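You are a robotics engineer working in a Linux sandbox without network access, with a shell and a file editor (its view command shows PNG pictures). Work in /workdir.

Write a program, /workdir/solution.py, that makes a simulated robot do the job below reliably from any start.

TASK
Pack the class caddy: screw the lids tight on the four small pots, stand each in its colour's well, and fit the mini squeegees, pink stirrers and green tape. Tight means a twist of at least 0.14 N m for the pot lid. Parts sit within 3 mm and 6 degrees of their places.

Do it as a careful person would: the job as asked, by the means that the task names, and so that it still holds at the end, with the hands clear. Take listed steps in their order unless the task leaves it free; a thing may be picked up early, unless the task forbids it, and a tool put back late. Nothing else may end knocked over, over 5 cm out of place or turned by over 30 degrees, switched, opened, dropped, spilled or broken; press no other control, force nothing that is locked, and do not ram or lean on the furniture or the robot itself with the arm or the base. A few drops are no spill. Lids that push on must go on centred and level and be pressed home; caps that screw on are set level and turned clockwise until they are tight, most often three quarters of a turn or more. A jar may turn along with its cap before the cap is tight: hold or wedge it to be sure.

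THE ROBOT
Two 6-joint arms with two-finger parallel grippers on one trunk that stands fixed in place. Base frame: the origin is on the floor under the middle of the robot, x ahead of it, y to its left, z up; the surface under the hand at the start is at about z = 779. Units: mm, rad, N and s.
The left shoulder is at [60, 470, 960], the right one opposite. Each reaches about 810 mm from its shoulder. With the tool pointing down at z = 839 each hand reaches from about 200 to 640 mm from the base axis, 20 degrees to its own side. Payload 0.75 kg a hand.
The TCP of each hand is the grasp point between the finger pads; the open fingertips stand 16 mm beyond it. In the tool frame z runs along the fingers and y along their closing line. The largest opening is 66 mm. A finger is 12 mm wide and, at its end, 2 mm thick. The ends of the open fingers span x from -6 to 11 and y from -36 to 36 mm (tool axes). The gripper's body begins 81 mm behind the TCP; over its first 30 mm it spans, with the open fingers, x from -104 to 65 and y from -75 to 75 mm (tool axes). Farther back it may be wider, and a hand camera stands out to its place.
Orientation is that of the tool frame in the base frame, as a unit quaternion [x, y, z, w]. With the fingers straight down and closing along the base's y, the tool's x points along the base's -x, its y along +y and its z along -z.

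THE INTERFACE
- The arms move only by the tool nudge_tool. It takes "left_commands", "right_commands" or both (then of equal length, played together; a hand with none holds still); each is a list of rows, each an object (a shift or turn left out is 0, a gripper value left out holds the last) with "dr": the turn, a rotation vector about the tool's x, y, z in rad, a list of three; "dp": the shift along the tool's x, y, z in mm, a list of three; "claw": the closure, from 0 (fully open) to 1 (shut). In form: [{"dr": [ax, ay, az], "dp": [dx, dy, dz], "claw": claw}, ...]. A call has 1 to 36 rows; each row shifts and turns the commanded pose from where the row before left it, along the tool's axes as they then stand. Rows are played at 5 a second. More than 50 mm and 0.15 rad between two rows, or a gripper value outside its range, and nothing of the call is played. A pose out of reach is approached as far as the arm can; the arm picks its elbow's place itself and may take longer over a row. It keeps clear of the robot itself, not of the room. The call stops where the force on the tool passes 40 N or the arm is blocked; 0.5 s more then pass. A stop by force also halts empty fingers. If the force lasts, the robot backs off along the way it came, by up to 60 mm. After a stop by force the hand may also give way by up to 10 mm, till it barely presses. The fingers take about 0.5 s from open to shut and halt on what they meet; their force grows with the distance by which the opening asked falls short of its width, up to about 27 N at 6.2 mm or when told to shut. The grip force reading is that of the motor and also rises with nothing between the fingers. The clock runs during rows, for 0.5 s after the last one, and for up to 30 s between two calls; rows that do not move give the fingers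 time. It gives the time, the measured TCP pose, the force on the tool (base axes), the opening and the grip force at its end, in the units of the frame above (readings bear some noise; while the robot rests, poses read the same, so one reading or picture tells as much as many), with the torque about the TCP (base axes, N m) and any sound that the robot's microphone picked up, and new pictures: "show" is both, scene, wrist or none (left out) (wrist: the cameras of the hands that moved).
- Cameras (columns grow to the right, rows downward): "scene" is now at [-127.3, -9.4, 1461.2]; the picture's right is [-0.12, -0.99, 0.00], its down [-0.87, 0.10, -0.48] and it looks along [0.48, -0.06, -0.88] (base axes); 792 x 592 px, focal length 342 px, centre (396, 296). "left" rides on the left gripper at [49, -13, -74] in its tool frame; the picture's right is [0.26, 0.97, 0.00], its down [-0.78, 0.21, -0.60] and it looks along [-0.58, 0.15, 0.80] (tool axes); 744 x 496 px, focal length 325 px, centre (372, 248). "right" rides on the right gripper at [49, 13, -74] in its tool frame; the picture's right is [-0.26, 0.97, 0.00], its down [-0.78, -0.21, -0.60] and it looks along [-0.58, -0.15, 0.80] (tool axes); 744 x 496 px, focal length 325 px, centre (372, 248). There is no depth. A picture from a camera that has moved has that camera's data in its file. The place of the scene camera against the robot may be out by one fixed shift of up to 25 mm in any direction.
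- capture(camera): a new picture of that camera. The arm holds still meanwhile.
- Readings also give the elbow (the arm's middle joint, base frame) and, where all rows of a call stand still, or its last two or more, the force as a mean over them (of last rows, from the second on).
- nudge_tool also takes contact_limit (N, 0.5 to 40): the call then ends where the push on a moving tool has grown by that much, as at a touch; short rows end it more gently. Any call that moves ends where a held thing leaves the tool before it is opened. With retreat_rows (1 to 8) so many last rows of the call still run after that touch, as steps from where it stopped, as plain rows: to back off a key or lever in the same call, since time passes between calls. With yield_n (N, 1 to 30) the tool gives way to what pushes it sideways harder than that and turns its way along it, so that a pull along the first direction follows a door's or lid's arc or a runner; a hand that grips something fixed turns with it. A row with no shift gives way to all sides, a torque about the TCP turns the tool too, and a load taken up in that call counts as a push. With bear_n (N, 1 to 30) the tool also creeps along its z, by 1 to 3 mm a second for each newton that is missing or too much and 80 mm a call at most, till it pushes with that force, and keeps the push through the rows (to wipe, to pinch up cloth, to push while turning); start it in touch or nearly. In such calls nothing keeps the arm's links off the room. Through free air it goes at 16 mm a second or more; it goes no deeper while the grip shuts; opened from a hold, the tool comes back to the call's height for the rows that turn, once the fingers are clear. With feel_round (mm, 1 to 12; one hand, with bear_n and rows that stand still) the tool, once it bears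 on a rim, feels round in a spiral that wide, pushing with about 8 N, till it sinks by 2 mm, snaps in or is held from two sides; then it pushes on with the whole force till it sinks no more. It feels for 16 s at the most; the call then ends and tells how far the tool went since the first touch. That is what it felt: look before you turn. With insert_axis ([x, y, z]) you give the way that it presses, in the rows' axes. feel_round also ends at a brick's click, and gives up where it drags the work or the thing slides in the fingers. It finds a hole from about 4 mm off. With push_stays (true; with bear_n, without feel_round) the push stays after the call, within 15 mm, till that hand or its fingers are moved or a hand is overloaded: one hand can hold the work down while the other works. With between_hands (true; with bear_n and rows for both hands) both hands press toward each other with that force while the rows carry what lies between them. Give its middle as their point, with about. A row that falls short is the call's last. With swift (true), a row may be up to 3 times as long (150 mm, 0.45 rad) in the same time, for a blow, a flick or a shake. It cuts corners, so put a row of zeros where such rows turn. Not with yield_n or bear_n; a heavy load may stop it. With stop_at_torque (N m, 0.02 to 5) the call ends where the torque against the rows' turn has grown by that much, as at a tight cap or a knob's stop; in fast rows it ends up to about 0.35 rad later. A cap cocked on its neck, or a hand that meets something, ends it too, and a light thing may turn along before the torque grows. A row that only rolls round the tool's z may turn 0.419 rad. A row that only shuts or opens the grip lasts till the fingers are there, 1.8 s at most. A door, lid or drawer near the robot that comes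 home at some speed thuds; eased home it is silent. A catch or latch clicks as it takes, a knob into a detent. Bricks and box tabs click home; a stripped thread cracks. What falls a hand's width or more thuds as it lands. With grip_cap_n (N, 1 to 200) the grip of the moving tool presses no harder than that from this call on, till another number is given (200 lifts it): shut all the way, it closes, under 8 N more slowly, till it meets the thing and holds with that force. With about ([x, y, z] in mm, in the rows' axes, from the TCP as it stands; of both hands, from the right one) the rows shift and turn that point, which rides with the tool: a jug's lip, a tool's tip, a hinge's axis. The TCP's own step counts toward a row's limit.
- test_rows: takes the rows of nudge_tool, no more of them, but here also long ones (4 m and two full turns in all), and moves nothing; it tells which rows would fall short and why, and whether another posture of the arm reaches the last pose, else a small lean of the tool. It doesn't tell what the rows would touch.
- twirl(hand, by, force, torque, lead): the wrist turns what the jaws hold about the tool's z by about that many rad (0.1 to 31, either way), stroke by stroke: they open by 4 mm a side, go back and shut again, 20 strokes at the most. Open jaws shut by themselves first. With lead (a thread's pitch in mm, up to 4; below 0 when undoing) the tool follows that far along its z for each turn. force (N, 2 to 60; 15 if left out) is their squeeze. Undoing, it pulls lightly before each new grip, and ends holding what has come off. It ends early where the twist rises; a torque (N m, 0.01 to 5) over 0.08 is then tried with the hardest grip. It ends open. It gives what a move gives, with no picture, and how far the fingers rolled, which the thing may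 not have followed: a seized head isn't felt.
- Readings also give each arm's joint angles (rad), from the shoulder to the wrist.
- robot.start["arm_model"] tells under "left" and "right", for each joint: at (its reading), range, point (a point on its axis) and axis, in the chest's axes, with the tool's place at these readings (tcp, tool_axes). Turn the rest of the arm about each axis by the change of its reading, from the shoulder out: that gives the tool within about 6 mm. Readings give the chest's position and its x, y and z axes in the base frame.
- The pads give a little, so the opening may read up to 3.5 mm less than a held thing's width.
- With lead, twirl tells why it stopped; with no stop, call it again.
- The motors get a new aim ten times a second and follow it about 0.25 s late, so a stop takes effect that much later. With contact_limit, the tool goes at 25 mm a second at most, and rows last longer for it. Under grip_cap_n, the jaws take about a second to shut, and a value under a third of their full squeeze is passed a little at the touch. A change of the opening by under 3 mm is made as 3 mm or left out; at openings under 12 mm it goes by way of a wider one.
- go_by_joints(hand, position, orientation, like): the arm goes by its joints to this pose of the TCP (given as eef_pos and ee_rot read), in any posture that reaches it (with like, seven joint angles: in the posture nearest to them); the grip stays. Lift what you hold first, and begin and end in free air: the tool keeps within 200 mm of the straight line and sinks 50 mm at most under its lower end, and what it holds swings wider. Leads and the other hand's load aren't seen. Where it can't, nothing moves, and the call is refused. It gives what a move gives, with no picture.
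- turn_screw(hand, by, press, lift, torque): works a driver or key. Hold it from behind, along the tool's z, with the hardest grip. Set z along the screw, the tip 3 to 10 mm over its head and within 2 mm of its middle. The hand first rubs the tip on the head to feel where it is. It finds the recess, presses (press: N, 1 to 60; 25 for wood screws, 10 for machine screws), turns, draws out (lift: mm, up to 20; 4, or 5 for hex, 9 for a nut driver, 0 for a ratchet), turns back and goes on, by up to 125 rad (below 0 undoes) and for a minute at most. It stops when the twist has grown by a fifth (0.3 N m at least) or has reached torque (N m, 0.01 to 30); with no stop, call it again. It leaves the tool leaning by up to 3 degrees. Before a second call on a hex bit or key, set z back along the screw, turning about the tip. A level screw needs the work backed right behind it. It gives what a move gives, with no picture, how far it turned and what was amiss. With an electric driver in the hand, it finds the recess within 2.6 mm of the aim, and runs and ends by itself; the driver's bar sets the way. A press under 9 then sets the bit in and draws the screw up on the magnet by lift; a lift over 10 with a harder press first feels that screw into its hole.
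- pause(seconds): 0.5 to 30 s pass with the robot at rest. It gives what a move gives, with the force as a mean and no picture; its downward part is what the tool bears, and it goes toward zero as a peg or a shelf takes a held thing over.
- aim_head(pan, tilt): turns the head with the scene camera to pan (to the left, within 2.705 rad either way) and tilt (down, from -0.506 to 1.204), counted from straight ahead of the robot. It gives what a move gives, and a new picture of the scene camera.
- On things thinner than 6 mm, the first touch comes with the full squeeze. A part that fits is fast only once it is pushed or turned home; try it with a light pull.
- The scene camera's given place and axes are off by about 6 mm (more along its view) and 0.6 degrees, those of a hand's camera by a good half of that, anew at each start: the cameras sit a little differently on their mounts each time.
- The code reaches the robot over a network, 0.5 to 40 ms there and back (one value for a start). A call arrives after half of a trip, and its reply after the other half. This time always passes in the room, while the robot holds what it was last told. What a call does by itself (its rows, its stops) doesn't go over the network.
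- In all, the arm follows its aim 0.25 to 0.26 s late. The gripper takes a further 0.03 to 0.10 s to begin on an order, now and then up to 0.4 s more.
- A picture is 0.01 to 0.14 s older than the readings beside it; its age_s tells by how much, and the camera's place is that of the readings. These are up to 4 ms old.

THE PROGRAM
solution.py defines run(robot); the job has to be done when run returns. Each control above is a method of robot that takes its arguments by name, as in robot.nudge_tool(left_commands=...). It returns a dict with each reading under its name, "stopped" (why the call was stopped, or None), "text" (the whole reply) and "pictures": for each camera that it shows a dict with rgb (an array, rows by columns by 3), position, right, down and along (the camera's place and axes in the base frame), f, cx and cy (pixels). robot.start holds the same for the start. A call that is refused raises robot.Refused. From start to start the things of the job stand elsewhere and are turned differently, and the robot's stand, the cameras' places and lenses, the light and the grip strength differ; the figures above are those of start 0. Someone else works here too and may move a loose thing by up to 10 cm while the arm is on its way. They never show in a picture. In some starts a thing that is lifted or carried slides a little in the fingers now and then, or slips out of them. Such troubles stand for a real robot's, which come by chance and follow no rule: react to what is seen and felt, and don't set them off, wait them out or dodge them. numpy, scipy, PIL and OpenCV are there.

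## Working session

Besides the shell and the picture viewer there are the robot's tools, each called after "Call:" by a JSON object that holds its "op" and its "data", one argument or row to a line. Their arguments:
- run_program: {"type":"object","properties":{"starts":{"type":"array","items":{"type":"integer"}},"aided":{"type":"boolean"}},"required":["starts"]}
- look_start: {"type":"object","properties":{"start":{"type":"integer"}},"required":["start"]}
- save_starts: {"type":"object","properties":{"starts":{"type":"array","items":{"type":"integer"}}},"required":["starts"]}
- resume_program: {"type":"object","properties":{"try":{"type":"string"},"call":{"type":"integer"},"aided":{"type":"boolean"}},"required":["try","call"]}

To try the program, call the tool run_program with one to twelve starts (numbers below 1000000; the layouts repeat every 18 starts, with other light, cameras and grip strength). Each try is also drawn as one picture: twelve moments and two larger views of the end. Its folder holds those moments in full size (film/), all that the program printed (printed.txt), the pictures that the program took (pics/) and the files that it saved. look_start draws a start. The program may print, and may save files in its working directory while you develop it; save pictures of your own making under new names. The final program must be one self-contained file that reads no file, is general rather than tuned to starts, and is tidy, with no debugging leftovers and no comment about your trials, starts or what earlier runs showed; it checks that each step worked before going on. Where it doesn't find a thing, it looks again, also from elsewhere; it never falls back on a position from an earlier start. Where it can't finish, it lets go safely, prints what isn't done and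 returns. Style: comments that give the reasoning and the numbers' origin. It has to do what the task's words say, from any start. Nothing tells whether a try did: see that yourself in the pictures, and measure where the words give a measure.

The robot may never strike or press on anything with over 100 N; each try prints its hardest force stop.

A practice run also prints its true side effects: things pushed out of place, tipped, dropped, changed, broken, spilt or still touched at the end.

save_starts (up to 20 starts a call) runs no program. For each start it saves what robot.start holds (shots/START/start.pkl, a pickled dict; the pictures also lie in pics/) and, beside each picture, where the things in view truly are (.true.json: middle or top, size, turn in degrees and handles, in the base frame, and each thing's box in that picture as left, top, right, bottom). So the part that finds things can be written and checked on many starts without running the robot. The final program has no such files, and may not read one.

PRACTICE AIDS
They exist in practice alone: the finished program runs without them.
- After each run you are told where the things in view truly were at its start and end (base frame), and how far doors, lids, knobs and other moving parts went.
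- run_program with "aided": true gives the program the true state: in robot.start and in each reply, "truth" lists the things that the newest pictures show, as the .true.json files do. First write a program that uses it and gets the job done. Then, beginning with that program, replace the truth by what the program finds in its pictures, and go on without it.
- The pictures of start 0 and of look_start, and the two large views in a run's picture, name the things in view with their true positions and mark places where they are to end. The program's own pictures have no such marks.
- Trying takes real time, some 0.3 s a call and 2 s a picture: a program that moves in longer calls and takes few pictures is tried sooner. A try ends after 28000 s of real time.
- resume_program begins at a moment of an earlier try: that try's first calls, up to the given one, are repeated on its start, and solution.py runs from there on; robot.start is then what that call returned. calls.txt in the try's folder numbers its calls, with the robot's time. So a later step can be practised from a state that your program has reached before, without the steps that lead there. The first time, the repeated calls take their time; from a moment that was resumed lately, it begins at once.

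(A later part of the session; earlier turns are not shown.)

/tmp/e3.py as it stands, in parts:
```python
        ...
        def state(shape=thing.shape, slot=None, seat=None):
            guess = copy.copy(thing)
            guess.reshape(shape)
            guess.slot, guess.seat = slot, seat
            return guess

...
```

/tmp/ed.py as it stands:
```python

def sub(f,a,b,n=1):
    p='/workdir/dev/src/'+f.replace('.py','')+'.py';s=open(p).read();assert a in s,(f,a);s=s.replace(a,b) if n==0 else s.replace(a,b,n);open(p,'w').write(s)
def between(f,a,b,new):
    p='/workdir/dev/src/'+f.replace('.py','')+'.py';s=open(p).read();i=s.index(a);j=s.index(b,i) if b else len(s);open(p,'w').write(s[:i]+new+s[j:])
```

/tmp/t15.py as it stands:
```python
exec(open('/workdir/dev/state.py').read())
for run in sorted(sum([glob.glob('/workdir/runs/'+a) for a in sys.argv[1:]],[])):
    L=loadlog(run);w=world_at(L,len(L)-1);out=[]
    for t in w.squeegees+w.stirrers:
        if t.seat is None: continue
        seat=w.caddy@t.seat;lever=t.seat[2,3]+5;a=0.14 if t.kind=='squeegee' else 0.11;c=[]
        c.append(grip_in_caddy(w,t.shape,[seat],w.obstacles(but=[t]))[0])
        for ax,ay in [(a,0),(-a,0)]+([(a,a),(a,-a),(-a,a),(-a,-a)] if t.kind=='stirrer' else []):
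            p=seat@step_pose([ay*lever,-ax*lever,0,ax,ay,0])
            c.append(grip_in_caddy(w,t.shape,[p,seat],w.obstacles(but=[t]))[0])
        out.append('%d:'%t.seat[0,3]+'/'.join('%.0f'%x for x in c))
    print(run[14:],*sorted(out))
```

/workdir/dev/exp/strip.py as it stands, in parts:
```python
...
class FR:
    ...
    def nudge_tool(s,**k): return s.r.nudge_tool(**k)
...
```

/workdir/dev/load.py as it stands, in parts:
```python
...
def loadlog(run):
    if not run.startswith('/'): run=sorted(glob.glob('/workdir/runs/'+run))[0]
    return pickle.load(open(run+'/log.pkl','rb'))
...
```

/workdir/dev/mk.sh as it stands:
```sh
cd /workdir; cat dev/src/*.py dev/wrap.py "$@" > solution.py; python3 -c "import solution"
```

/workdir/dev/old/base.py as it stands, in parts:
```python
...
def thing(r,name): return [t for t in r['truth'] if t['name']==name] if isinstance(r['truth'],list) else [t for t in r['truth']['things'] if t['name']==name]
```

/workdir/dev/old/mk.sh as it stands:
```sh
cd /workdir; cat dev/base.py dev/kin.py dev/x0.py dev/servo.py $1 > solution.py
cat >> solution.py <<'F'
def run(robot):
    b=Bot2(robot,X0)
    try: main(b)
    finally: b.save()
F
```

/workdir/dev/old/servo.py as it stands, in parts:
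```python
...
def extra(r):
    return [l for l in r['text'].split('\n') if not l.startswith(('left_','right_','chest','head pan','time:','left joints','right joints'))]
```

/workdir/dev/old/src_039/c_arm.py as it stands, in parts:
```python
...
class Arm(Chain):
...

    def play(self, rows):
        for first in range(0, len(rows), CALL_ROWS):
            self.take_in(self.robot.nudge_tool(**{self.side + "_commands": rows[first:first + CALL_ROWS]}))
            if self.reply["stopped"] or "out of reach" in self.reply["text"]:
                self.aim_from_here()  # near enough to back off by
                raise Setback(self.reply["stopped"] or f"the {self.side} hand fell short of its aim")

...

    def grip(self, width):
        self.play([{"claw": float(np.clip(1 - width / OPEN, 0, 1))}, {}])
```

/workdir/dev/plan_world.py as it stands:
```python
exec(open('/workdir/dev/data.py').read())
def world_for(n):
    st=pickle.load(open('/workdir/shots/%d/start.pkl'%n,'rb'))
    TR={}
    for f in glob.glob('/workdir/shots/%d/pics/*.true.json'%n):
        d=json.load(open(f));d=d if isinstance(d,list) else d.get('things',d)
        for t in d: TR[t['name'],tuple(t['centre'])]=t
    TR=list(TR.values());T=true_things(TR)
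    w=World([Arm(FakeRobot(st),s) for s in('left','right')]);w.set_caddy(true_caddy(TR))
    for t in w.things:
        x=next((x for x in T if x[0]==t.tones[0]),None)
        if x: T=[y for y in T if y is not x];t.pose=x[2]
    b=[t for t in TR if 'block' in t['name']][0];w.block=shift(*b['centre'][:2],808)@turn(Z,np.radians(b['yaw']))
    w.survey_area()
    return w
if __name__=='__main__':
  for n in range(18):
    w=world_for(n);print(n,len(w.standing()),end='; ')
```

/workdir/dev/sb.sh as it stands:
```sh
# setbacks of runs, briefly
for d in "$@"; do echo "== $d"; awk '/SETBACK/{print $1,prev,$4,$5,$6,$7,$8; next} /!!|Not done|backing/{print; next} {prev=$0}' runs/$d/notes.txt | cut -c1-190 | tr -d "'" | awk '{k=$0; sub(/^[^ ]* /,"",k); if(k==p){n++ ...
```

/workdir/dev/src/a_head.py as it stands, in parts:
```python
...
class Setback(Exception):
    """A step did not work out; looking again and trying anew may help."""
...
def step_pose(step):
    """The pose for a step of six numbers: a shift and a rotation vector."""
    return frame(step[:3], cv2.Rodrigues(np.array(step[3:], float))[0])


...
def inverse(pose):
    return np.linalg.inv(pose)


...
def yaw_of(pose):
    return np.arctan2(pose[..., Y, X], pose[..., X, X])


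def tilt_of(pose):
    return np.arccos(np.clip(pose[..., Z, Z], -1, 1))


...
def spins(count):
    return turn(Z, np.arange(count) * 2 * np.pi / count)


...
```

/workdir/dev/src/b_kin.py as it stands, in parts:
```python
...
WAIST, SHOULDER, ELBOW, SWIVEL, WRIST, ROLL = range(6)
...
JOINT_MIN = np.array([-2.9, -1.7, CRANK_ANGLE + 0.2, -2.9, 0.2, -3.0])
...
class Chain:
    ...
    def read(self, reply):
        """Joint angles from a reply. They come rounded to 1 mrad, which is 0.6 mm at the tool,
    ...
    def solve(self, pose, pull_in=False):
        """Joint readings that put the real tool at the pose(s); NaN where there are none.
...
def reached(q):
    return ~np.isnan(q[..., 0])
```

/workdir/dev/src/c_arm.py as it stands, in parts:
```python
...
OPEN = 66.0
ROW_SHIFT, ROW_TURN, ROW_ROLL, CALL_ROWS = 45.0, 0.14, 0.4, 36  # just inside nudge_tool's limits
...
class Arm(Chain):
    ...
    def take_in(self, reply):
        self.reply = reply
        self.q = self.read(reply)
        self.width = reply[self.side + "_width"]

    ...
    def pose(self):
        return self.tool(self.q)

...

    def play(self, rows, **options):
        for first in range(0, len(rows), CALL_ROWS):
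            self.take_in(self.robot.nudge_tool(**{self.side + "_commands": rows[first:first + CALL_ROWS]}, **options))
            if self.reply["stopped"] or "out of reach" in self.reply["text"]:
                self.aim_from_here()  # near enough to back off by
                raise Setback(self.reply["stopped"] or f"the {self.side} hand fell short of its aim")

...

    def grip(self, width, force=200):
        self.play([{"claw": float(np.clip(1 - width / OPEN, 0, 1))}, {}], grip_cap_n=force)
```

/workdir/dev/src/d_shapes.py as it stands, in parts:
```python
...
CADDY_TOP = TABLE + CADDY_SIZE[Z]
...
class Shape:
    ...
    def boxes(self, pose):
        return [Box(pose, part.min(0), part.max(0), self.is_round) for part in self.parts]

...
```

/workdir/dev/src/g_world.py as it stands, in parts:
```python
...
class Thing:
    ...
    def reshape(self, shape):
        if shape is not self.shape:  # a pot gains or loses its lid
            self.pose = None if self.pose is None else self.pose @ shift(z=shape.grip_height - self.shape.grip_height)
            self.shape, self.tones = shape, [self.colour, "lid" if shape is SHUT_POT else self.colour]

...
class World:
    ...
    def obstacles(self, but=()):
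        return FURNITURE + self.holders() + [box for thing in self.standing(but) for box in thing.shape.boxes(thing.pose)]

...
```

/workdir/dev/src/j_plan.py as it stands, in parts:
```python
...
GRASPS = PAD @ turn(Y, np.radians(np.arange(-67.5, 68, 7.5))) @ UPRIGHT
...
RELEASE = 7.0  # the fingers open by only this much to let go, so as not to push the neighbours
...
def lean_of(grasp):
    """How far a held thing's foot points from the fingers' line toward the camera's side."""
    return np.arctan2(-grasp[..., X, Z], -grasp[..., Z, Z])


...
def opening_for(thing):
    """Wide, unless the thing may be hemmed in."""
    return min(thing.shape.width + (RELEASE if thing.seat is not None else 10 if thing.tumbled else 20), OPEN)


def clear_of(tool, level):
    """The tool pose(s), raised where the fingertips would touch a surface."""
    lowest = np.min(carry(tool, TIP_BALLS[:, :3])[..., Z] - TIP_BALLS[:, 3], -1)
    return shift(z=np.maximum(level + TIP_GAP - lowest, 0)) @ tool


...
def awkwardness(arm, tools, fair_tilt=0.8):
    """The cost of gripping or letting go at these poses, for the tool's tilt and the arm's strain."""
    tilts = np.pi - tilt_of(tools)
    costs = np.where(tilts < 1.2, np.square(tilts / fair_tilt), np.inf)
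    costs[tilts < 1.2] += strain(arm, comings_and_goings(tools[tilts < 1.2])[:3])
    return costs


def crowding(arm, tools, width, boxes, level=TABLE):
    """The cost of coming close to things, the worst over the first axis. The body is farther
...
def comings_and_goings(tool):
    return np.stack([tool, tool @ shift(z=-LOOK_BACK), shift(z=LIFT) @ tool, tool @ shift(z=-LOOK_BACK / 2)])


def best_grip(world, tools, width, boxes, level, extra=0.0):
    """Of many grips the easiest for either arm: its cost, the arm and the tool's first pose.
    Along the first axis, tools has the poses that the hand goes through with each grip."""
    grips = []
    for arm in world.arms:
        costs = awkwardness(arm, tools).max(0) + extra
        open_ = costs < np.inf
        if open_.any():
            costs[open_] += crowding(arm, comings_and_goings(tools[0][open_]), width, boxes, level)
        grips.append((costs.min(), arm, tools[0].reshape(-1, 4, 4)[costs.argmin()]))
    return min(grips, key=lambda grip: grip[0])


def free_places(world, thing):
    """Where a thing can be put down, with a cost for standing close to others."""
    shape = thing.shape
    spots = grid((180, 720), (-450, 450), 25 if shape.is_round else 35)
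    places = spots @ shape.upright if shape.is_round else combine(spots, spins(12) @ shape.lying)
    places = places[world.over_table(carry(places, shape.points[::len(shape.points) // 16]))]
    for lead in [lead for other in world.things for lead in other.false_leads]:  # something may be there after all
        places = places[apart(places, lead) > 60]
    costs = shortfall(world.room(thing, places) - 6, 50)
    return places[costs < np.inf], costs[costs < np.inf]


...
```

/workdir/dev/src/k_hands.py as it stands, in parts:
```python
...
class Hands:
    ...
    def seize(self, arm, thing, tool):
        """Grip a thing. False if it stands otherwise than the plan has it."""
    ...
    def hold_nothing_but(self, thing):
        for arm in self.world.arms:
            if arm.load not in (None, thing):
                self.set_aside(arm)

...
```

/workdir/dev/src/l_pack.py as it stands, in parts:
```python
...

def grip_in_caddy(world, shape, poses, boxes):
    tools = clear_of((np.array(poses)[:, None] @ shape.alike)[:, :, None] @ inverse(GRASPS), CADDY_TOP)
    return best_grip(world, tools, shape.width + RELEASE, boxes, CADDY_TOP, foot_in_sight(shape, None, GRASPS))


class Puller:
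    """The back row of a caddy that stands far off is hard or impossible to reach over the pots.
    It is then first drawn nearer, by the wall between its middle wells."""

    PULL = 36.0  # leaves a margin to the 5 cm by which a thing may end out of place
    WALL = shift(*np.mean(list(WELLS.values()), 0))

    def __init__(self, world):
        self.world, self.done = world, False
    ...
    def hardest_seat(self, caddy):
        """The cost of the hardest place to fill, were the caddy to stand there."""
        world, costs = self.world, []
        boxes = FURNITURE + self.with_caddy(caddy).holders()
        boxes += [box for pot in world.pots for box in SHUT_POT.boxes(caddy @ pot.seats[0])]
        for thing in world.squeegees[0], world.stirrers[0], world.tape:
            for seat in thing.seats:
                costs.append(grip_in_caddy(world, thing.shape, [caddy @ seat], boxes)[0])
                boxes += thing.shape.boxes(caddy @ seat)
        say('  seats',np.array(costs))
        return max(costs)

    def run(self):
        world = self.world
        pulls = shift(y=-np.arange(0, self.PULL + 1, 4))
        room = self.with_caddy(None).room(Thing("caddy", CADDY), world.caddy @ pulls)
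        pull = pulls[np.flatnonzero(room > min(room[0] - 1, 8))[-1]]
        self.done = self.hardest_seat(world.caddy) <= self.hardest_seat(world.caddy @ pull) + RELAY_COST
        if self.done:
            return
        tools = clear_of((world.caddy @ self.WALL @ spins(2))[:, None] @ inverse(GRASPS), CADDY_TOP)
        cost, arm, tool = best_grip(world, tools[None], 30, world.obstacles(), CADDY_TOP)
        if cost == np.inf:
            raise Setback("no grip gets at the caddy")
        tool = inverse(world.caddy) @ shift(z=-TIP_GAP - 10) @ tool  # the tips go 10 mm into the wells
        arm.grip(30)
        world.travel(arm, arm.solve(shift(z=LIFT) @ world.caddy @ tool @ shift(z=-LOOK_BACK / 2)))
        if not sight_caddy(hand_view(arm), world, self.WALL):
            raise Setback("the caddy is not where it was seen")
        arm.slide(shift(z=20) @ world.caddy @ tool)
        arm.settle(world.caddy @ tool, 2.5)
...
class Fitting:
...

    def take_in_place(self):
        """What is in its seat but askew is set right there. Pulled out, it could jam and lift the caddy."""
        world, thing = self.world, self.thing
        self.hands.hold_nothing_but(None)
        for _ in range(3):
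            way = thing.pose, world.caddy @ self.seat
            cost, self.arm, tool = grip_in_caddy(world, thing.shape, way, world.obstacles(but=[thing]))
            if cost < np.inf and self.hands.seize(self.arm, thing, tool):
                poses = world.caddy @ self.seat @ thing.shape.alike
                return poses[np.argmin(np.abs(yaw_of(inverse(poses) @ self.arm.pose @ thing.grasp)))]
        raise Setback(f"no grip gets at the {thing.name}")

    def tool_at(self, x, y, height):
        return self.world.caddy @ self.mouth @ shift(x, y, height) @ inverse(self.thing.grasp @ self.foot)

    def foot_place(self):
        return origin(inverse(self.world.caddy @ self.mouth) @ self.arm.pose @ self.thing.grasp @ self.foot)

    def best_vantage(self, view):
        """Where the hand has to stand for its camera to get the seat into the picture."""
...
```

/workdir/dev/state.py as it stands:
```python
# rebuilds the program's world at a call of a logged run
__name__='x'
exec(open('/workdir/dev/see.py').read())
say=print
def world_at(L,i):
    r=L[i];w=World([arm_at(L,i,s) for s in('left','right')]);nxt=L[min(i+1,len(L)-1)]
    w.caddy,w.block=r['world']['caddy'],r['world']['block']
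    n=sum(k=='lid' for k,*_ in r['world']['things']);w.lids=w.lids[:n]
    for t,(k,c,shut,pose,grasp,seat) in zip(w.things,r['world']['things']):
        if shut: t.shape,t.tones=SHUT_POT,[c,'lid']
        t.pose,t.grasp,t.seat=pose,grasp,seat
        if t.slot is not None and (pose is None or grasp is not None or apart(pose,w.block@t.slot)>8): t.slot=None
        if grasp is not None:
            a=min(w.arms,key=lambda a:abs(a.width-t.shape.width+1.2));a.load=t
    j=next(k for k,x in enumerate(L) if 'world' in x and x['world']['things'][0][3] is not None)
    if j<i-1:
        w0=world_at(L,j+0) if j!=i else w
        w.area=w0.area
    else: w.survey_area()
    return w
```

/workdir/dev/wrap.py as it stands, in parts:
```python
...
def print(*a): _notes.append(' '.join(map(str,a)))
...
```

Call:
{"op": "run_program", "data": {
  "starts": [4,7,10,16],
  "aided": true
}}

```text
start 4: the program ran to its end; ended at 1143 s after 934 calls; force stops 0; side effects: none; picture: runs/041_start4/film.png
truly, at the start (base frame, mm): class caddy middle [533.0, -71.0, 800.0], turned -100.0 degrees; red paste pot middle [384.0, -208.0, 797.0], turned 99.0 degrees; yellow paste pot middle [564.0, 141.0, 797.0], turned 117.0 degrees; white paste pot middle [394.0, 190.0, 797.0], turned 161.0 degrees; blue paste pot middle [388.0, 106.0, 797.0], turned -32.0 degrees; mini squeegee middle [490.0, -262.0, 810.0], turned -94.0 degrees; paddle stirrer middle [487.0, -319.0, 826.0], turned -94.0 degrees; mini squeegee middle [540.0, -265.0, 810.0], turned -94.0 degrees; paddle stirrer middle [537.0, -322.0, 826.0], turned -94.0 degrees; green tape roll middle [416.0, -302.0, 786.0], turned -116.0 degrees; pot lid middle [392.0, 11.0, 785.0], turned -66.0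 degrees; pot lid middle [337.0, -108.0, 785.0], turned -168.0 degrees; pot lid middle [406.0, -105.0, 785.0], turned 79.0 degrees; pot lid middle [402.0, -438.0, 785.0], turned 20.0 degrees; drying block middle [514.0, -288.0, 793.0], turned -94.0 degrees
truly, at the end (base frame, mm): class caddy middle [527.0, -74.0, 800.0], turned -100.0 degrees; red paste pot middle [384.0, -208.0, 797.0], turned 99.0 degrees; yellow paste pot middle [564.0, 141.0, 797.0], turned 117.0 degrees; white paste pot middle [394.0, 190.0, 797.0], turned 161.0 degrees; blue paste pot middle [388.0, 106.0, 797.0], turned -32.0 degrees; mini squeegee middle [583.0, 13.0, 812.0], turned -100.0 degrees; paddle stirrer middle [546.0, -185.0, 829.0], turned 80.0 degrees; mini squeegee middle [570.0, -36.0, 812.0], turned -100.0 degrees; paddle stirrer middle [549.0, -147.0, 828.0], turned -100.0 degrees; green tape roll middle [416.0, -302.0, 786.0], turned -116.0 degrees; pot lid middle [392.0, 11.0, 785.0], turned -66.0 degrees; pot lid middle [337.0, -108.0, 785.0], turned -168.0 degrees; pot lid middle [406.0, -105.0, 785.0], turned 79.0 degrees; pot lid middle [402.0, -438.0, 785.0], turned 20.0 degrees; drying block middle [512.0, -289.0, 793.0], turned -95.0 degrees
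setbacks 1 not done 0

start 7: the program ran to its end; ended at 1046 s after 892 calls; force stops 0; side effects: none; picture: runs/041_start7/film.png
truly, at the start (base frame, mm): class caddy middle [546.0, -30.0, 800.0], turned -86.0 degrees; red paste pot middle [425.0, 93.0, 797.0], turned -73.0 degrees; yellow paste pot middle [357.0, 167.0, 797.0], turned -89.0 degrees; white paste pot middle [424.0, 202.0, 797.0], turned 164.0 degrees; blue paste pot middle [527.0, 167.0, 797.0], turned -111.0 degrees; mini squeegee middle [494.0, -213.0, 810.0], turned -81.0 degrees; paddle stirrer middle [503.0, -270.0, 826.0], turned -81.0 degrees; mini squeegee middle [544.0, -205.0, 810.0], turned -81.0 degrees; paddle stirrer middle [553.0, -262.0, 826.0], turned -81.0 degrees; green tape roll middle [321.0, -270.0, 786.0], turned 159.0 degrees; pot lid middle [391.0, -10.0, 785.0], turned 180.0 degrees; pot lid middle [398.0, -97.0, 785.0], turned -96.0 degrees; pot lid middle [422.0, -187.0, 785.0], turned 159.0 degrees; pot lid middle [473.0, -443.0, 785.0], turned 80.0 degrees; drying block middle [523.0, -233.0, 793.0], turned -81.0 degrees
truly, at the end (base frame, mm): class caddy middle [546.0, -31.0, 800.0], turned -87.0 degrees; red paste pot middle [425.0, 93.0, 797.0], turned -73.0 degrees; yellow paste pot middle [357.0, 167.0, 797.0], turned -89.0 degrees; white paste pot middle [424.0, 202.0, 797.0], turned 164.0 degrees; blue paste pot middle [527.0, 167.0, 797.0], turned -111.0 degrees; mini squeegee middle [582.0, 66.0, 812.0], turned -87.0 degrees; paddle stirrer middle [589.0, -132.0, 828.0], turned -87.0 degrees; mini squeegee middle [581.0, 17.0, 812.0], turned -87.0 degrees; paddle stirrer middle [591.0, -97.0, 828.0], turned -87.0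 degrees; green tape roll middle [321.0, -270.0, 786.0], turned 159.0 degrees; pot lid middle [391.0, -10.0, 785.0], turned 180.0 degrees; pot lid middle [398.0, -97.0, 785.0], turned -96.0 degrees; pot lid middle [422.0, -187.0, 785.0], turned 159.0 degrees; pot lid middle [473.0, -443.0, 785.0], turned 80.0 degrees; drying block middle [520.0, -235.0, 793.0], turned -81.0 degrees
setbacks 4 not done 0

start 10: the program ran to its end; ended at 955 s after 799 calls; force stops 0; side effects: none; picture: runs/041_start10/film.png
truly, at the start (base frame, mm): class caddy middle [530.0, 41.0, 800.0], turned -89.0 degrees; red paste pot middle [581.0, 291.0, 797.0], turned -41.0 degrees; yellow paste pot middle [428.0, 220.0, 797.0], turned 174.0 degrees; white paste pot middle [362.0, 304.0, 797.0], turned 106.0 degrees; blue paste pot middle [355.0, 211.0, 797.0], turned 72.0 degrees; mini squeegee middle [512.0, -176.0, 810.0], turned -103.0 degrees; paddle stirrer middle [500.0, -231.0, 826.0], turned -103.0 degrees; mini squeegee middle [561.0, -187.0, 810.0], turned -103.0 degrees; paddle stirrer middle [548.0, -242.0, 826.0], turned -103.0 degrees; green tape roll middle [410.0, 117.0, 786.0], turned 145.0 degrees; pot lid middle [337.0, 76.0, 785.0], turned -77.0 degrees; pot lid middle [494.0, 288.0, 785.0], turned 105.0 degrees; pot lid middle [393.0, -21.0, 785.0], turned 25.0 degrees; pot lid middle [381.0, -188.0, 785.0], turned -39.0 degrees; drying block middle [531.0, -205.0, 793.0], turned -103.0 degrees
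truly, at the end (base frame, mm): class caddy middle [529.0, 38.0, 800.0], turned -91.0 degrees; red paste pot middle [581.0, 291.0, 797.0], turned -41.0 degrees; yellow paste pot middle [428.0, 220.0, 797.0], turned 174.0 degrees; white paste pot middle [362.0, 304.0, 797.0], turned 106.0 degrees; blue paste pot middle [355.0, 211.0, 797.0], turned 72.0 degrees; mini squeegee middle [568.0, 133.0, 812.0], turned -91.0 degrees; paddle stirrer middle [567.0, -30.0, 829.0], turned -91.0 degrees; mini squeegee middle [567.0, 82.0, 812.0], turned -91.0 degrees; paddle stirrer middle [569.0, -64.0, 828.0], turned -91.0 degrees; green tape roll middle [410.0, 117.0, 786.0], turned 145.0 degrees; pot lid middle [337.0, 76.0, 785.0], turned -77.0 degrees; pot lid middle [494.0, 288.0, 785.0], turned 105.0 degrees; pot lid middle [393.0, -21.0, 785.0], turned 25.0 degrees; pot lid middle [381.0, -188.0, 785.0], turned -39.0 degrees; drying block middle [532.0, -204.0, 793.0], turned -103.0 degrees
setbacks 4 not done 0

start 16: the program ran to its end; ended at 935 s after 727 calls; force stops 0; side effects: none; picture: runs/041_start16/film.png
truly, at the start (base frame, mm): class caddy middle [476.0, 79.0, 800.0], turned -83.0 degrees; red paste pot middle [370.0, 267.0, 797.0], turned -97.0 degrees; yellow paste pot middle [482.0, 339.0, 797.0], turned 164.0 degrees; white paste pot middle [301.0, 188.0, 797.0], turned -140.0 degrees; blue paste pot middle [498.0, 262.0, 797.0], turned -72.0 degrees; mini squeegee middle [422.0, -102.0, 810.0], turned -86.0 degrees; paddle stirrer middle [425.0, -159.0, 826.0], turned -86.0 degrees; mini squeegee middle [472.0, -99.0, 810.0], turned -86.0 degrees; paddle stirrer middle [475.0, -155.0, 826.0], turned -86.0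 degrees; green tape roll middle [458.0, -229.0, 786.0], turned 61.0 degrees; pot lid middle [345.0, 340.0, 785.0], turned 126.0 degrees; pot lid middle [303.0, 43.0, 785.0], turned -97.0 degrees; pot lid middle [350.0, -88.0, 785.0], turned -67.0 degrees; pot lid middle [332.0, -169.0, 785.0], turned 175.0 degrees; drying block middle [448.0, -124.0, 793.0], turned -86.0 degrees
truly, at the end (base frame, mm): class caddy middle [441.0, 75.0, 800.0], turned -82.0 degrees; red paste pot middle [370.0, 267.0, 797.0], turned -97.0 degrees; yellow paste pot middle [482.0, 339.0, 797.0], turned 164.0 degrees; white paste pot middle [301.0, 188.0, 797.0], turned -140.0 degrees; blue paste pot middle [498.0, 262.0, 797.0], turned -72.0 degrees; mini squeegee middle [347.0, -31.0, 783.0], turned 59.0 degrees; paddle stirrer middle [492.0, -22.0, 829.0], turned -81.0 degrees; mini squeegee middle [466.0, 174.0, 812.0], turned -82.0 degrees; paddle stirrer middle [490.0, 13.0, 829.0], turned -82.0 degrees; green tape roll middle [458.0, -229.0, 786.0], turned 61.0 degrees; pot lid middle [345.0, 340.0, 785.0], turned 126.0 degrees; pot lid middle [303.0, 43.0, 785.0], turned -97.0 degrees; pot lid middle [350.0, -88.0, 785.0], turned -67.0 degrees; pot lid middle [332.0, -169.0, 785.0], turned 175.0 degrees; drying block middle [448.0, -127.0, 793.0], turned -86.0 degrees
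setbacks 11 not done 0
```

```bash
cd /workdir; sh dev/sb.sh $(cd runs; ls -d 041*) | cut -c1-170; cat > /tmp/t16.py <<'E'
import re,glob,sys,collections
o=collections.defaultdict(list);nb=collections.Counter()
for f in sorted(glob.glob('/workdir/runs/'+sys.argv[1]+'/notes.txt')):
    for l in open(f):
        m=re.search(r'(LEAD|TOPPLE) (\w+) (-?\d+) over (\S+) force (\S+) xy \[(.*?)\] w (\S+) err \[(.*?)\] \| (.*) \| (.*) \| (.*)',l)
        if not m: continue
        k=[-95,-45,68,103].index(int(m[3]));b,h,a=[x.split() for x in m.groups()[8:]]
        if m[1]=='LEAD': o[m[2],m[4],m[5]].append('%s>%s>%s'%(b[k],h[k],a[k]))
        for j in range(4):
            if j!=k and b[j]!='-' and a[j]!='-' and int(b[j])<4: nb[m[1],m[5],int(a[j])>4]+=1
for k in sorted(o): print(*k,':',*o[k])
print(sorted(nb.items()))
E
python3 /tmp/t16.py '041*'; grep -h LEAD runs/041_start7/notes.txt | head -8 | cut -c1-170
```

```text
== 041_start10
[143 fit a squeegee at -45 mm: the squeegee does not sit right [run]    
      (x2)
   !! call 538 stopped in row 1 (right hand): the held thing left the tool; the commanded pose is now the measured one
[538 x: stopped in row 1 (right hand): the held thing left the tool; the commanded pose is now the measured one [lead_head, settle, slide, follow, send,
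[639 x: the stirrer is not where it was seen [lead_head, sight]   
== 041_start16
[104 fit a squeegee at -95 mm: no grip takes the squeegee to its place [__init__, fetch, bring, __init__, best_route]
[179 fit a squeegee at -45 mm: no grip takes the squeegee to its place [__init__, fetch, easiest, easiest, __init__,
      (x10)
== 041_start4
[165 fit a squeegee at -45 mm: the squeegee does not sit right [run]    
== 041_start7
[103 fit a squeegee at -95 mm: the squeegee does not sit right [run]    
      (x2)
[190 fit a squeegee at -45 mm: the right arm does not reach there [__init__, fetch, bring, put_down, let_go,
[196 fit a squeegee at -45 mm: the right arm has no free way [head_view, park, travel]  
squeegee 0 3 : 8>0>1 8>1>0 8>2>8 8>1>3 8>2>0 8>0>8 8>0>3 8>3>2 8>0>1 8>4>8 8>1>4 8>2>0 8>1>4 8>1>0
squeegee 1.3 1.5 : 8>1>4 8>2>2 8>1>2 8>2>4 8>1>6 8>0>0 8>2>4 8>0>0 8>2>2 8>6>8 8>6>8 1>1>2 8>3>8 8>2>1
squeegee 1.3 3 : 8>3>8 8>0>8 8>1>4 8>1>8 8>0>0 8>2>4 8>0>4 8>1>8 1>2>8 8>1>2 8>2>3 4>3>5 8>0>0 8>2>0
stirrer 0 3 : 6>2>6 6>1>0 6>0>0 7>3>6 7>1>0 6>1>0 6>2>6 6>1>2 6>1>0 6>0>1 6>1>0 7>2>6 6>1>0 7>2>4 6>1>0
stirrer 1.3 1.5 : 8>1>6 7>0>0 6>0>6 8>2>6 6>1>1 6>2>2 8>2>2 6>2>3 8>1>0 8>1>6 7>2>3 6>1>1 7>0>1 7>2>6
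stirrer 1.3 3 : 6>0>2 6>1>6 6>1>2 7>4>6 8>1>1 6>0>1 6>1>2 6>0>0 6>2>4 8>1>2 6>2>6 6>0>6 7>1>0 6>2>3 6>0>6
[(('LEAD', '1.5', False), 31), (('LEAD', '1.5', True), 1), (('LEAD', '3', False), 79), (('LEAD', '3', True), 1), (('TOPPLE', '1.5', False), 33), (('TOPPLE', '1.5', True), 4), (('TOPPLE', '3', False), 83), (('TOPPLE', '3', True), 10)]
[296 412] LEAD squeegee -95 over 0 force 3 xy [-0.54 -5.08] w 35.8 err [ 0.5  -0.24 -0.03] | 8 0 0 0 | 1 0 0 0 | 4 0 0 0
[323 438] LEAD squeegee -45 over 0 force 3 xy [ 0.24 -5.26] w 35.8 err [ 1.23 -1.42  0.64] | 5 8 0 0 | 5 2 0 0 | 5 0 0 0
[351 469] LEAD stirrer 103 over 0 force 3 xy [-3.6   9.24] w 16.2 err [0.35 0.38 0.69] | 8 0 1 7 | 8 0 0 2 | 8 0 0 6
[376 493] LEAD stirrer 68 over 0 force 3 xy [-0.06 -5.47] w 15.7 err [ 0.56 -0.31  0.68] | 8 0 6 6 | 8 0 1 6 | 8 0 0 6
[400 522] LEAD squeegee -95 over 1.3 force 3 xy [0.24 3.19] w 35.8 err [-0.66  0.21  0.47] | 8 2 0 6 | 2 2 0 6 | 3 2 0 6
[428 550] LEAD squeegee -45 over 1.3 force 3 xy [-0.06  2.31] w 35.8 err [-0.04  1.61  2.42] | 3 4 0 6 | 3 3 0 6 | 3 5 0 6
[454 578] LEAD stirrer 103 over 1.3 force 3 xy [-0.04 -4.59] w 15.8 err [-0.08  0.08  1.12] | 3 6 0 6 | 3 6 0 0 | 3 6 0 6
[480 602] LEAD stirrer 68 over 1.3 force 3 xy [ 4.37 -5.82] w 16.4 err [ 0.99 -0.08 -1.99] | 3 8 7 6 | 3 8 1 6 | 3 8 0 6
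```

```bash
cd /workdir; python3 - <<'E'
exec(open('/tmp/ed.py').read())
sub('c_arm','''    def play(self, rows, **options):
        for first in range(0, len(rows), CALL_ROWS):
            self.take_in(self.robot.nudge_tool(**{self.side + "_commands": rows[first:first + CALL_ROWS]}, **options))
''','''    def play(self, rows):
        for first in range(0, len(rows), CALL_ROWS):
            self.take_in(self.robot.nudge_tool(**{self.side + "_commands": rows[first:first + CALL_ROWS]}))
''')
between('c_arm','    def grip(self, width, force=200):',None,'''    def grip(self, width):
        self.play([{"claw": float(np.clip(1 - width / OPEN, 0, 1))}, {}])
''')
sub('j_plan','comings_and_goings(tools[0][open_])','comings_and_goings(tools[-1][open_])')
E
sh dev/mk.sh; python3 /tmp/t15.py '040_start[149]*' '039_start7' '033_start22' '038_start7' 2>&1 | tail -20
```

```text
033_start22 -45:9/9/24 -95:6/6/7 103:2/2/2/2/2/2/2 68:2/2/2/2/2/2/2
038_start7 -45:12/12/inf -95:5/5/5 103:2/2/2/2/2/2/3 68:1/2/5/2/2/1/16
039_start7 -45:12/12/inf -95:5/5/5 103:2/2/2/2/2/2/3 68:2/2/5/2/2/2/16
040_start10 -45:4/4/4 -95:3/3/4 103:5/5/16/5/5/7/16 68:17/17/17/17/18/17/19
040_start13 -45:5/5/5 -95:4/4/4 103:1/1/1/1/1/1/1 68:1/1/1/1/1/1/1
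040_start15 -45:5/5/6 -95:4/4/4 103:2/2/2/2/2/2/3 68:1/1/6/1/2/1/15
040_start16 -45:3/3/3 -95:3/3/3 103:2/2/2/2/2/2/16 68:1/1/15/2/1/2/1
040_start17 -45:4/4/4 -95:3/3/4 103:1/1/2/1/1/1/15 68:4/4/16/4/6/4/16
040_start4 -45:11/11/25 -95:6/6/7 103:1/1/1/1/1/1/1 68:1/2/1/2/2/1/1
040_start9 -45:4/5/5 -95:4/4/4 103:2/2/15/2/2/3/16 68:16/16/16/16/17/16/18
```

```bash
cd /workdir; cat > /tmp/t17.py <<'E'
exec(open('/workdir/dev/state.py').read())
for run in ['039_start7','038_start7','040_start4']:
    L=loadlog(run);w=world_at(L,len(L)-1)
    t=[t for t in w.squeegees if t.seat[0,3]==-45][0];seat=w.caddy@t.seat;lever=35;ax=-0.14
    p=seat@step_pose([0,-ax*lever,0,ax,0,0])
    for arm in w.arms:
      for al in t.shape.alike:
        for g in GRASPS:
            tools=clear_of(np.array([p,seat])@al@inverse(g),CADDY_TOP)
            q=arm.solve(comings_and_goings(tools))
            if reached(q[:,1]).all():
                c=crowding(arm,comings_and_goings(tools),42.4,w.obstacles(but=[t]),CADDY_TOP)
                print(run,arm.side,'%.2f'%lean_of(g),'tilt',(np.pi-tilt_of(tools)).round(2),'awk',awkwardness(arm,tools).round(1),'crowd',c.round(1),'elbow',(q[...,ELBOW]-JOINT_MIN[ELBOW]).min(0).round(2))
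E
python3 /tmp/t17.py
```

```text
039_start7 left -1.18 tilt [1.04 1.18] awk [inf inf] crowd [5.2 inf] elbow [0.35 0.44]
039_start7 left -1.05 tilt [0.91 1.05] awk [inf 7.7] crowd [4.9 2.6] elbow [0.23 0.39]
039_start7 left -0.92 tilt [0.78 0.92] awk [inf 8.4] crowd [4.3 2.7] elbow [ nan 0.28]
039_start7 left 0.92 tilt [0.78 0.92] awk [inf 8.5] crowd [5.1 3.5] elbow [ nan 0.28]
039_start7 left 1.05 tilt [0.91 1.05] awk [inf 7.7] crowd [ 6.8 15.9] elbow [0.22 0.39]
039_start7 left 1.18 tilt [1.04 1.18] awk [inf inf] crowd [inf inf] elbow [0.35 0.44]
039_start7 right -1.18 tilt [1.04 1.18] awk [inf inf] crowd [5.2 inf] elbow [0.3  0.42]
039_start7 right -1.05 tilt [0.91 1.05] awk [inf inf] crowd [4.9 2.6] elbow [ nan 0.35]
039_start7 right -0.92 tilt [0.78 0.92] awk [inf inf] crowd [4.3 2.7] elbow [ nan 0.21]
039_start7 right 0.92 tilt [0.78 0.92] awk [inf inf] crowd [5.1 3.5] elbow [nan 0.2]
039_start7 right 1.05 tilt [0.91 1.05] awk [inf inf] crowd [ 6.8 15.9] elbow [ nan 0.34]
039_start7 right 1.18 tilt [1.04 1.18] awk [inf inf] crowd [inf inf] elbow [0.3  0.41]
038_start7 left -1.18 tilt [1.04 1.18] awk [inf inf] crowd [5.2 inf] elbow [0.36 0.45]
038_start7 left -1.05 tilt [0.91 1.05] awk [inf 7.7] crowd [4.9 2.6] elbow [0.23 0.39]
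038_start7 left -0.92 tilt [0.78 0.92] awk [inf 8.3] crowd [4.3 2.7] elbow [ nan 0.28]
038_start7 left 0.92 tilt [0.78 0.92] awk [inf 8.5] crowd [5.1 3.5] elbow [ nan 0.28]
038_start7 left 1.05 tilt [0.91 1.05] awk [inf 7.7] crowd [ 6.8 15.9] elbow [0.23 0.39]
038_start7 left 1.18 tilt [1.04 1.18] awk [inf inf] crowd [inf inf] elbow [0.35 0.44]
038_start7 right -1.18 tilt [1.04 1.18] awk [inf inf] crowd [5.2 inf] elbow [0.31 0.42]
038_start7 right -1.05 tilt [0.91 1.05] awk [inf inf] crowd [4.9 2.6] elbow [ nan 0.36]
038_start7 right -0.92 tilt [0.78 0.92] awk [inf inf] crowd [4.3 2.7] elbow [ nan 0.22]
038_start7 right 0.92 tilt [0.78 0.92] awk [inf inf] crowd [5.1 3.5] elbow [ nan 0.21]
038_start7 right 1.05 tilt [0.91 1.05] awk [inf inf] crowd [ 6.8 15.9] elbow [ nan 0.35]
038_start7 right 1.18 tilt [1.04 1.18] awk [inf inf] crowd [inf inf] elbow [0.31 0.42]
040_start4 left -1.18 tilt [1.04 1.18] awk [inf 8.9] crowd [5.2 inf] elbow [0.34 0.47]
040_start4 left -1.05 tilt [0.91 1.05] awk [inf 7.8] crowd [4.9 2.6] elbow [ nan 0.39]
040_start4 left -0.92 tilt [0.78 0.92] awk [inf inf] crowd [4.3 2.7] elbow [ nan 0.24]
040_start4 left 0.92 tilt [0.78 0.92] awk [inf inf] crowd [5.1 3.5] elbow [ nan 0.24]
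040_start4 left 1.05 tilt [0.91 1.05] awk [inf 7.8] crowd [ 6.8 15.9] elbow [ nan 0.39]
040_start4 left 1.18 tilt [1.04 1.18] awk [inf 8.8] crowd [inf inf] elbow [0.34 0.47]
040_start4 right -1.18 tilt [1.04 1.18] awk [7.7 inf] crowd [5.2 inf] elbow [0.39 0.45]
040_start4 right -1.05 tilt [0.91 1.05] awk [7.8 7.2] crowd [4.9 2.6] elbow [0.29 0.41]
040_start4 right -0.92 tilt [0.78 0.92] awk [inf 6.7] crowd [4.3 2.7] elbow [0.13 0.33]
040_start4 right -0.79 tilt [0.65 0.79] awk [inf 9.9] crowd [4.3 3. ] elbow [ nan 0.19]
040_start4 right 0.79 tilt [0.65 0.79] awk [ inf 10.1] crowd [4.5 2.8] elbow [ nan 0.18]
040_start4 right 0.92 tilt [0.78 0.92] awk [inf 6.8] crowd [5.1 3.5] elbow [0.12 0.33]
040_start4 right 1.05 tilt [0.91 1.05] awk [7.9 7.2] crowd [ 6.8 15.9] elbow [0.29 0.41]
040_start4 right 1.18 tilt [1.04 1.18] awk [7.7 inf] crowd [inf inf] elbow [0.38 0.45]
```

```bash
cd /workdir; python3 - <<'E'
exec(open('/tmp/ed.py').read())
between('j_plan','def best_grip','def free_places','''def best_grip(world, tools, width, boxes, extra=lambda arm: 0.0):
    """Of many tool poses at the caddy the easiest for either arm: its cost, the arm and the pose."""
    grips = []
    for arm in world.arms:
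        costs = awkwardness(arm, tools) + extra(arm)
        open_ = costs < np.inf
        if open_.any():
            costs[open_] += crowding(arm, comings_and_goings(tools[open_]), width, boxes, CADDY_TOP)
        grips.append((costs.min(), arm, tools.reshape(-1, 4, 4)[costs.argmin()]))
    return min(grips, key=lambda grip: grip[0])


''')
between('l_pack','def grip_in_caddy','class Puller','''def grips_at(pose, turns):
    return clear_of((pose @ turns)[:, None] @ inverse(GRASPS), CADDY_TOP)


''')
sub('l_pack','''                costs.append(grip_in_caddy(world, thing.shape, [caddy @ seat], boxes)[0])
                boxes += thing.shape.boxes(caddy @ seat)
''','''                costs.append(best_grip(world, grips_at(caddy @ seat, shape.alike), shape.width + RELEASE, boxes,
                                       partial(foot_in_sight, shape, grasp=GRASPS))[0])
                boxes += shape.boxes(caddy @ seat)
''')
sub('l_pack','''        for thing in world.squeegees[0], world.stirrers[0], world.tape:
            for seat in thing.seats:
''','''        for thing in world.squeegees[0], world.stirrers[0], world.tape:
            shape = thing.shape
            for seat in thing.seats:
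''')
sub('l_pack','''        tools = clear_of((world.caddy @ self.WALL @ spins(2))[:, None] @ inverse(GRASPS), CADDY_TOP)
        cost, arm, tool = best_grip(world, tools[None], 30, world.obstacles(), CADDY_TOP)
''','''        cost, arm, tool = best_grip(world, grips_at(world.caddy @ self.WALL, spins(2)), 30, world.obstacles())
''')
between('l_pack','''            way = thing.pose''','''                poses = world.caddy''','''            # The grip has to suit the thing upright. As it stands, bare reach will do, hence the cap of 20.
            seat = world.caddy @ self.seat
            tools, askew = grips_at(seat, thing.shape.alike), thing.pose @ inverse(seat)
            cost, self.arm, tool = best_grip(world, tools, opening_for(thing), world.obstacles(but=[thing]),
                                             lambda arm: np.minimum(awkwardness(arm, askew @ tools), 20))
            if cost < np.inf and self.hands.seize(self.arm, thing, askew @ tool):
''')
E
sh dev/mk.sh; cat dev/exp/drop.py; cat dev/plan_dry.py | head -30
```

```text
_play=Arm.play
RNG=None;P_DROP=0.035
def play(self,rows):
    global RNG
    if RNG is None: RNG=np.random.default_rng(int(self.robot.start['left_eef_pos'][0]*10))
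    st=[f.name for f in traceback.extract_stack()]
    carrying=self.load is not None and self.holds(self.load.shape) and ('travel' in st or 'pick' in st and 'slide' in st)
    if carrying and rows and 'dp' in rows[0] and RNG.random()<P_DROP*min(len(rows)+1,8):
        k=int(RNG.integers(len(rows)));rows=[dict(r) for r in rows[:k+1]][-36:] if k<36 else [dict(rows[0])]
        rows[-1]['claw']=max(0,1-(self.width+10)/OPEN);name=self.load.name
        _play(self,rows);_play(self,[{'claw':1.0}]);self.aim_from_here()
        say('DROP',name,origin(self.pose).round());raise Setback('dropped')
    _play(self,rows)
Arm.play=play
# plan_dry.py drag layouts... : the planner's routes for the packing, with the pots in their wells
__name__='x'
exec(open('/workdir/dev/plan_world.py').read())
class FH(Hands):
    def pick(s,arm,thing,tool):
        arm.q=arm.solve(tool);thing.grasp=inverse(tool)@thing.pose
        g=thing.grasp;lean=lean_of(g);thing.grasp=shift(g[0,3],0,g[2,3])@turn(Y,lean)@UPRIGHT;arm.load=thing;arm.width=thing.shape.width-1.2;thing.slot=None;s.txt+=' %s%+.2f'%(arm.side[0].upper(),lean)
    def put_down(s,arm,pose):
        t=arm.load;t.pose=pose;t.grasp=arm.load=None;s.txt+='>'
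drag=float(sys.argv[1])
for n in map(int,sys.argv[2:]):
    w=world_for(n);h=FH(w);h.txt='';t0=time.time();c=origin(w.caddy).round();w.caddy=w.caddy@shift(y=-drag);w.lids=[]
    for p in w.pots: p.reshape(SHUT_POT);p.seat=p.seats[0]
    w.set_caddy(w.caddy)
    for ts,i in [(w.squeegees,0),(w.squeegees,1),(w.stirrers,0),(w.stirrers,1),([w.tape],0)]:
      ts=[t for t in ts if t.seat is None];seat=ts[0].seats[i]
      h.txt+=' |'+ts[0].name[:2];pref=any_grip if ts[0].shape.is_round else partial(foot_in_sight,ts[0].shape)
      try:
        t=h.easiest(ts,w.caddy@seat,801,pref);leg=h.bring(t,w.caddy@seat,801,pref);h.txt+=' c%.0f'%leg.cost
        t.pose=leg.pose;t.seat=seat;t.grasp=leg.arm.load=None
      except Setback as e:
        h.txt+=' FAIL'
        for a in w.arms: a.load=None
    print(n,c[:2],h.txt,flush=True)
```

```bash
cd /workdir; python3 - <<'E'
exec(open('/tmp/ed.py').read())
between('l_pack','    def take_in_place','    def tool_at','''    def take_in_place(self):
        """What is in its seat but askew is set right there. Pulled out, it could jam and lift the caddy."""
        world, thing = self.world, self.thing

        def cost_askew(arm):  # the grip has to suit the thing upright; as it stands, bare reach will do
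            reaches = reached(arm.solve(comings_and_goings(askew @ tools))).all(0)
            return np.where(reaches, np.minimum(awkwardness(arm, askew @ tools), 20), np.inf)

        self.hands.hold_nothing_but(None)
        for _ in range(3):
            seat = world.caddy @ self.seat
            tools, askew = grips_at(seat, thing.shape.alike), thing.pose @ inverse(seat)
            cost, self.arm, tool = best_grip(world, tools, opening_for(thing), world.obstacles(but=[thing]), cost_askew)
            if cost < np.inf and self.hands.seize(self.arm, thing, askew @ tool):
                return world.caddy @ self.seat @ thing.shape.alike[
                    np.argmin(np.abs(yaw_of(inverse(seat @ thing.shape.alike) @ self.arm.pose @ thing.grasp)))]
        raise Setback(f"no grip gets at the {thing.name}")

''')
sub('l_pack','''                return world.caddy @ self.seat @ thing.shape.alike[
                    np.argmin(np.abs(yaw_of(inverse(seat @ thing.shape.alike) @ self.arm.pose @ thing.grasp)))]
''','''                poses = world.caddy @ self.seat @ thing.shape.alike
                return poses[np.argmin(np.abs(yaw_of(inverse(poses) @ self.arm.pose @ thing.grasp)))]
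''')
E
sed -i 's/P_DROP=0.035/P_DROP=0.02/' dev/exp/drop.py; sh dev/mk.sh dev/exp/drop.py; cp -r dev/src dev/old/src_042
```

```text
(no output)
```

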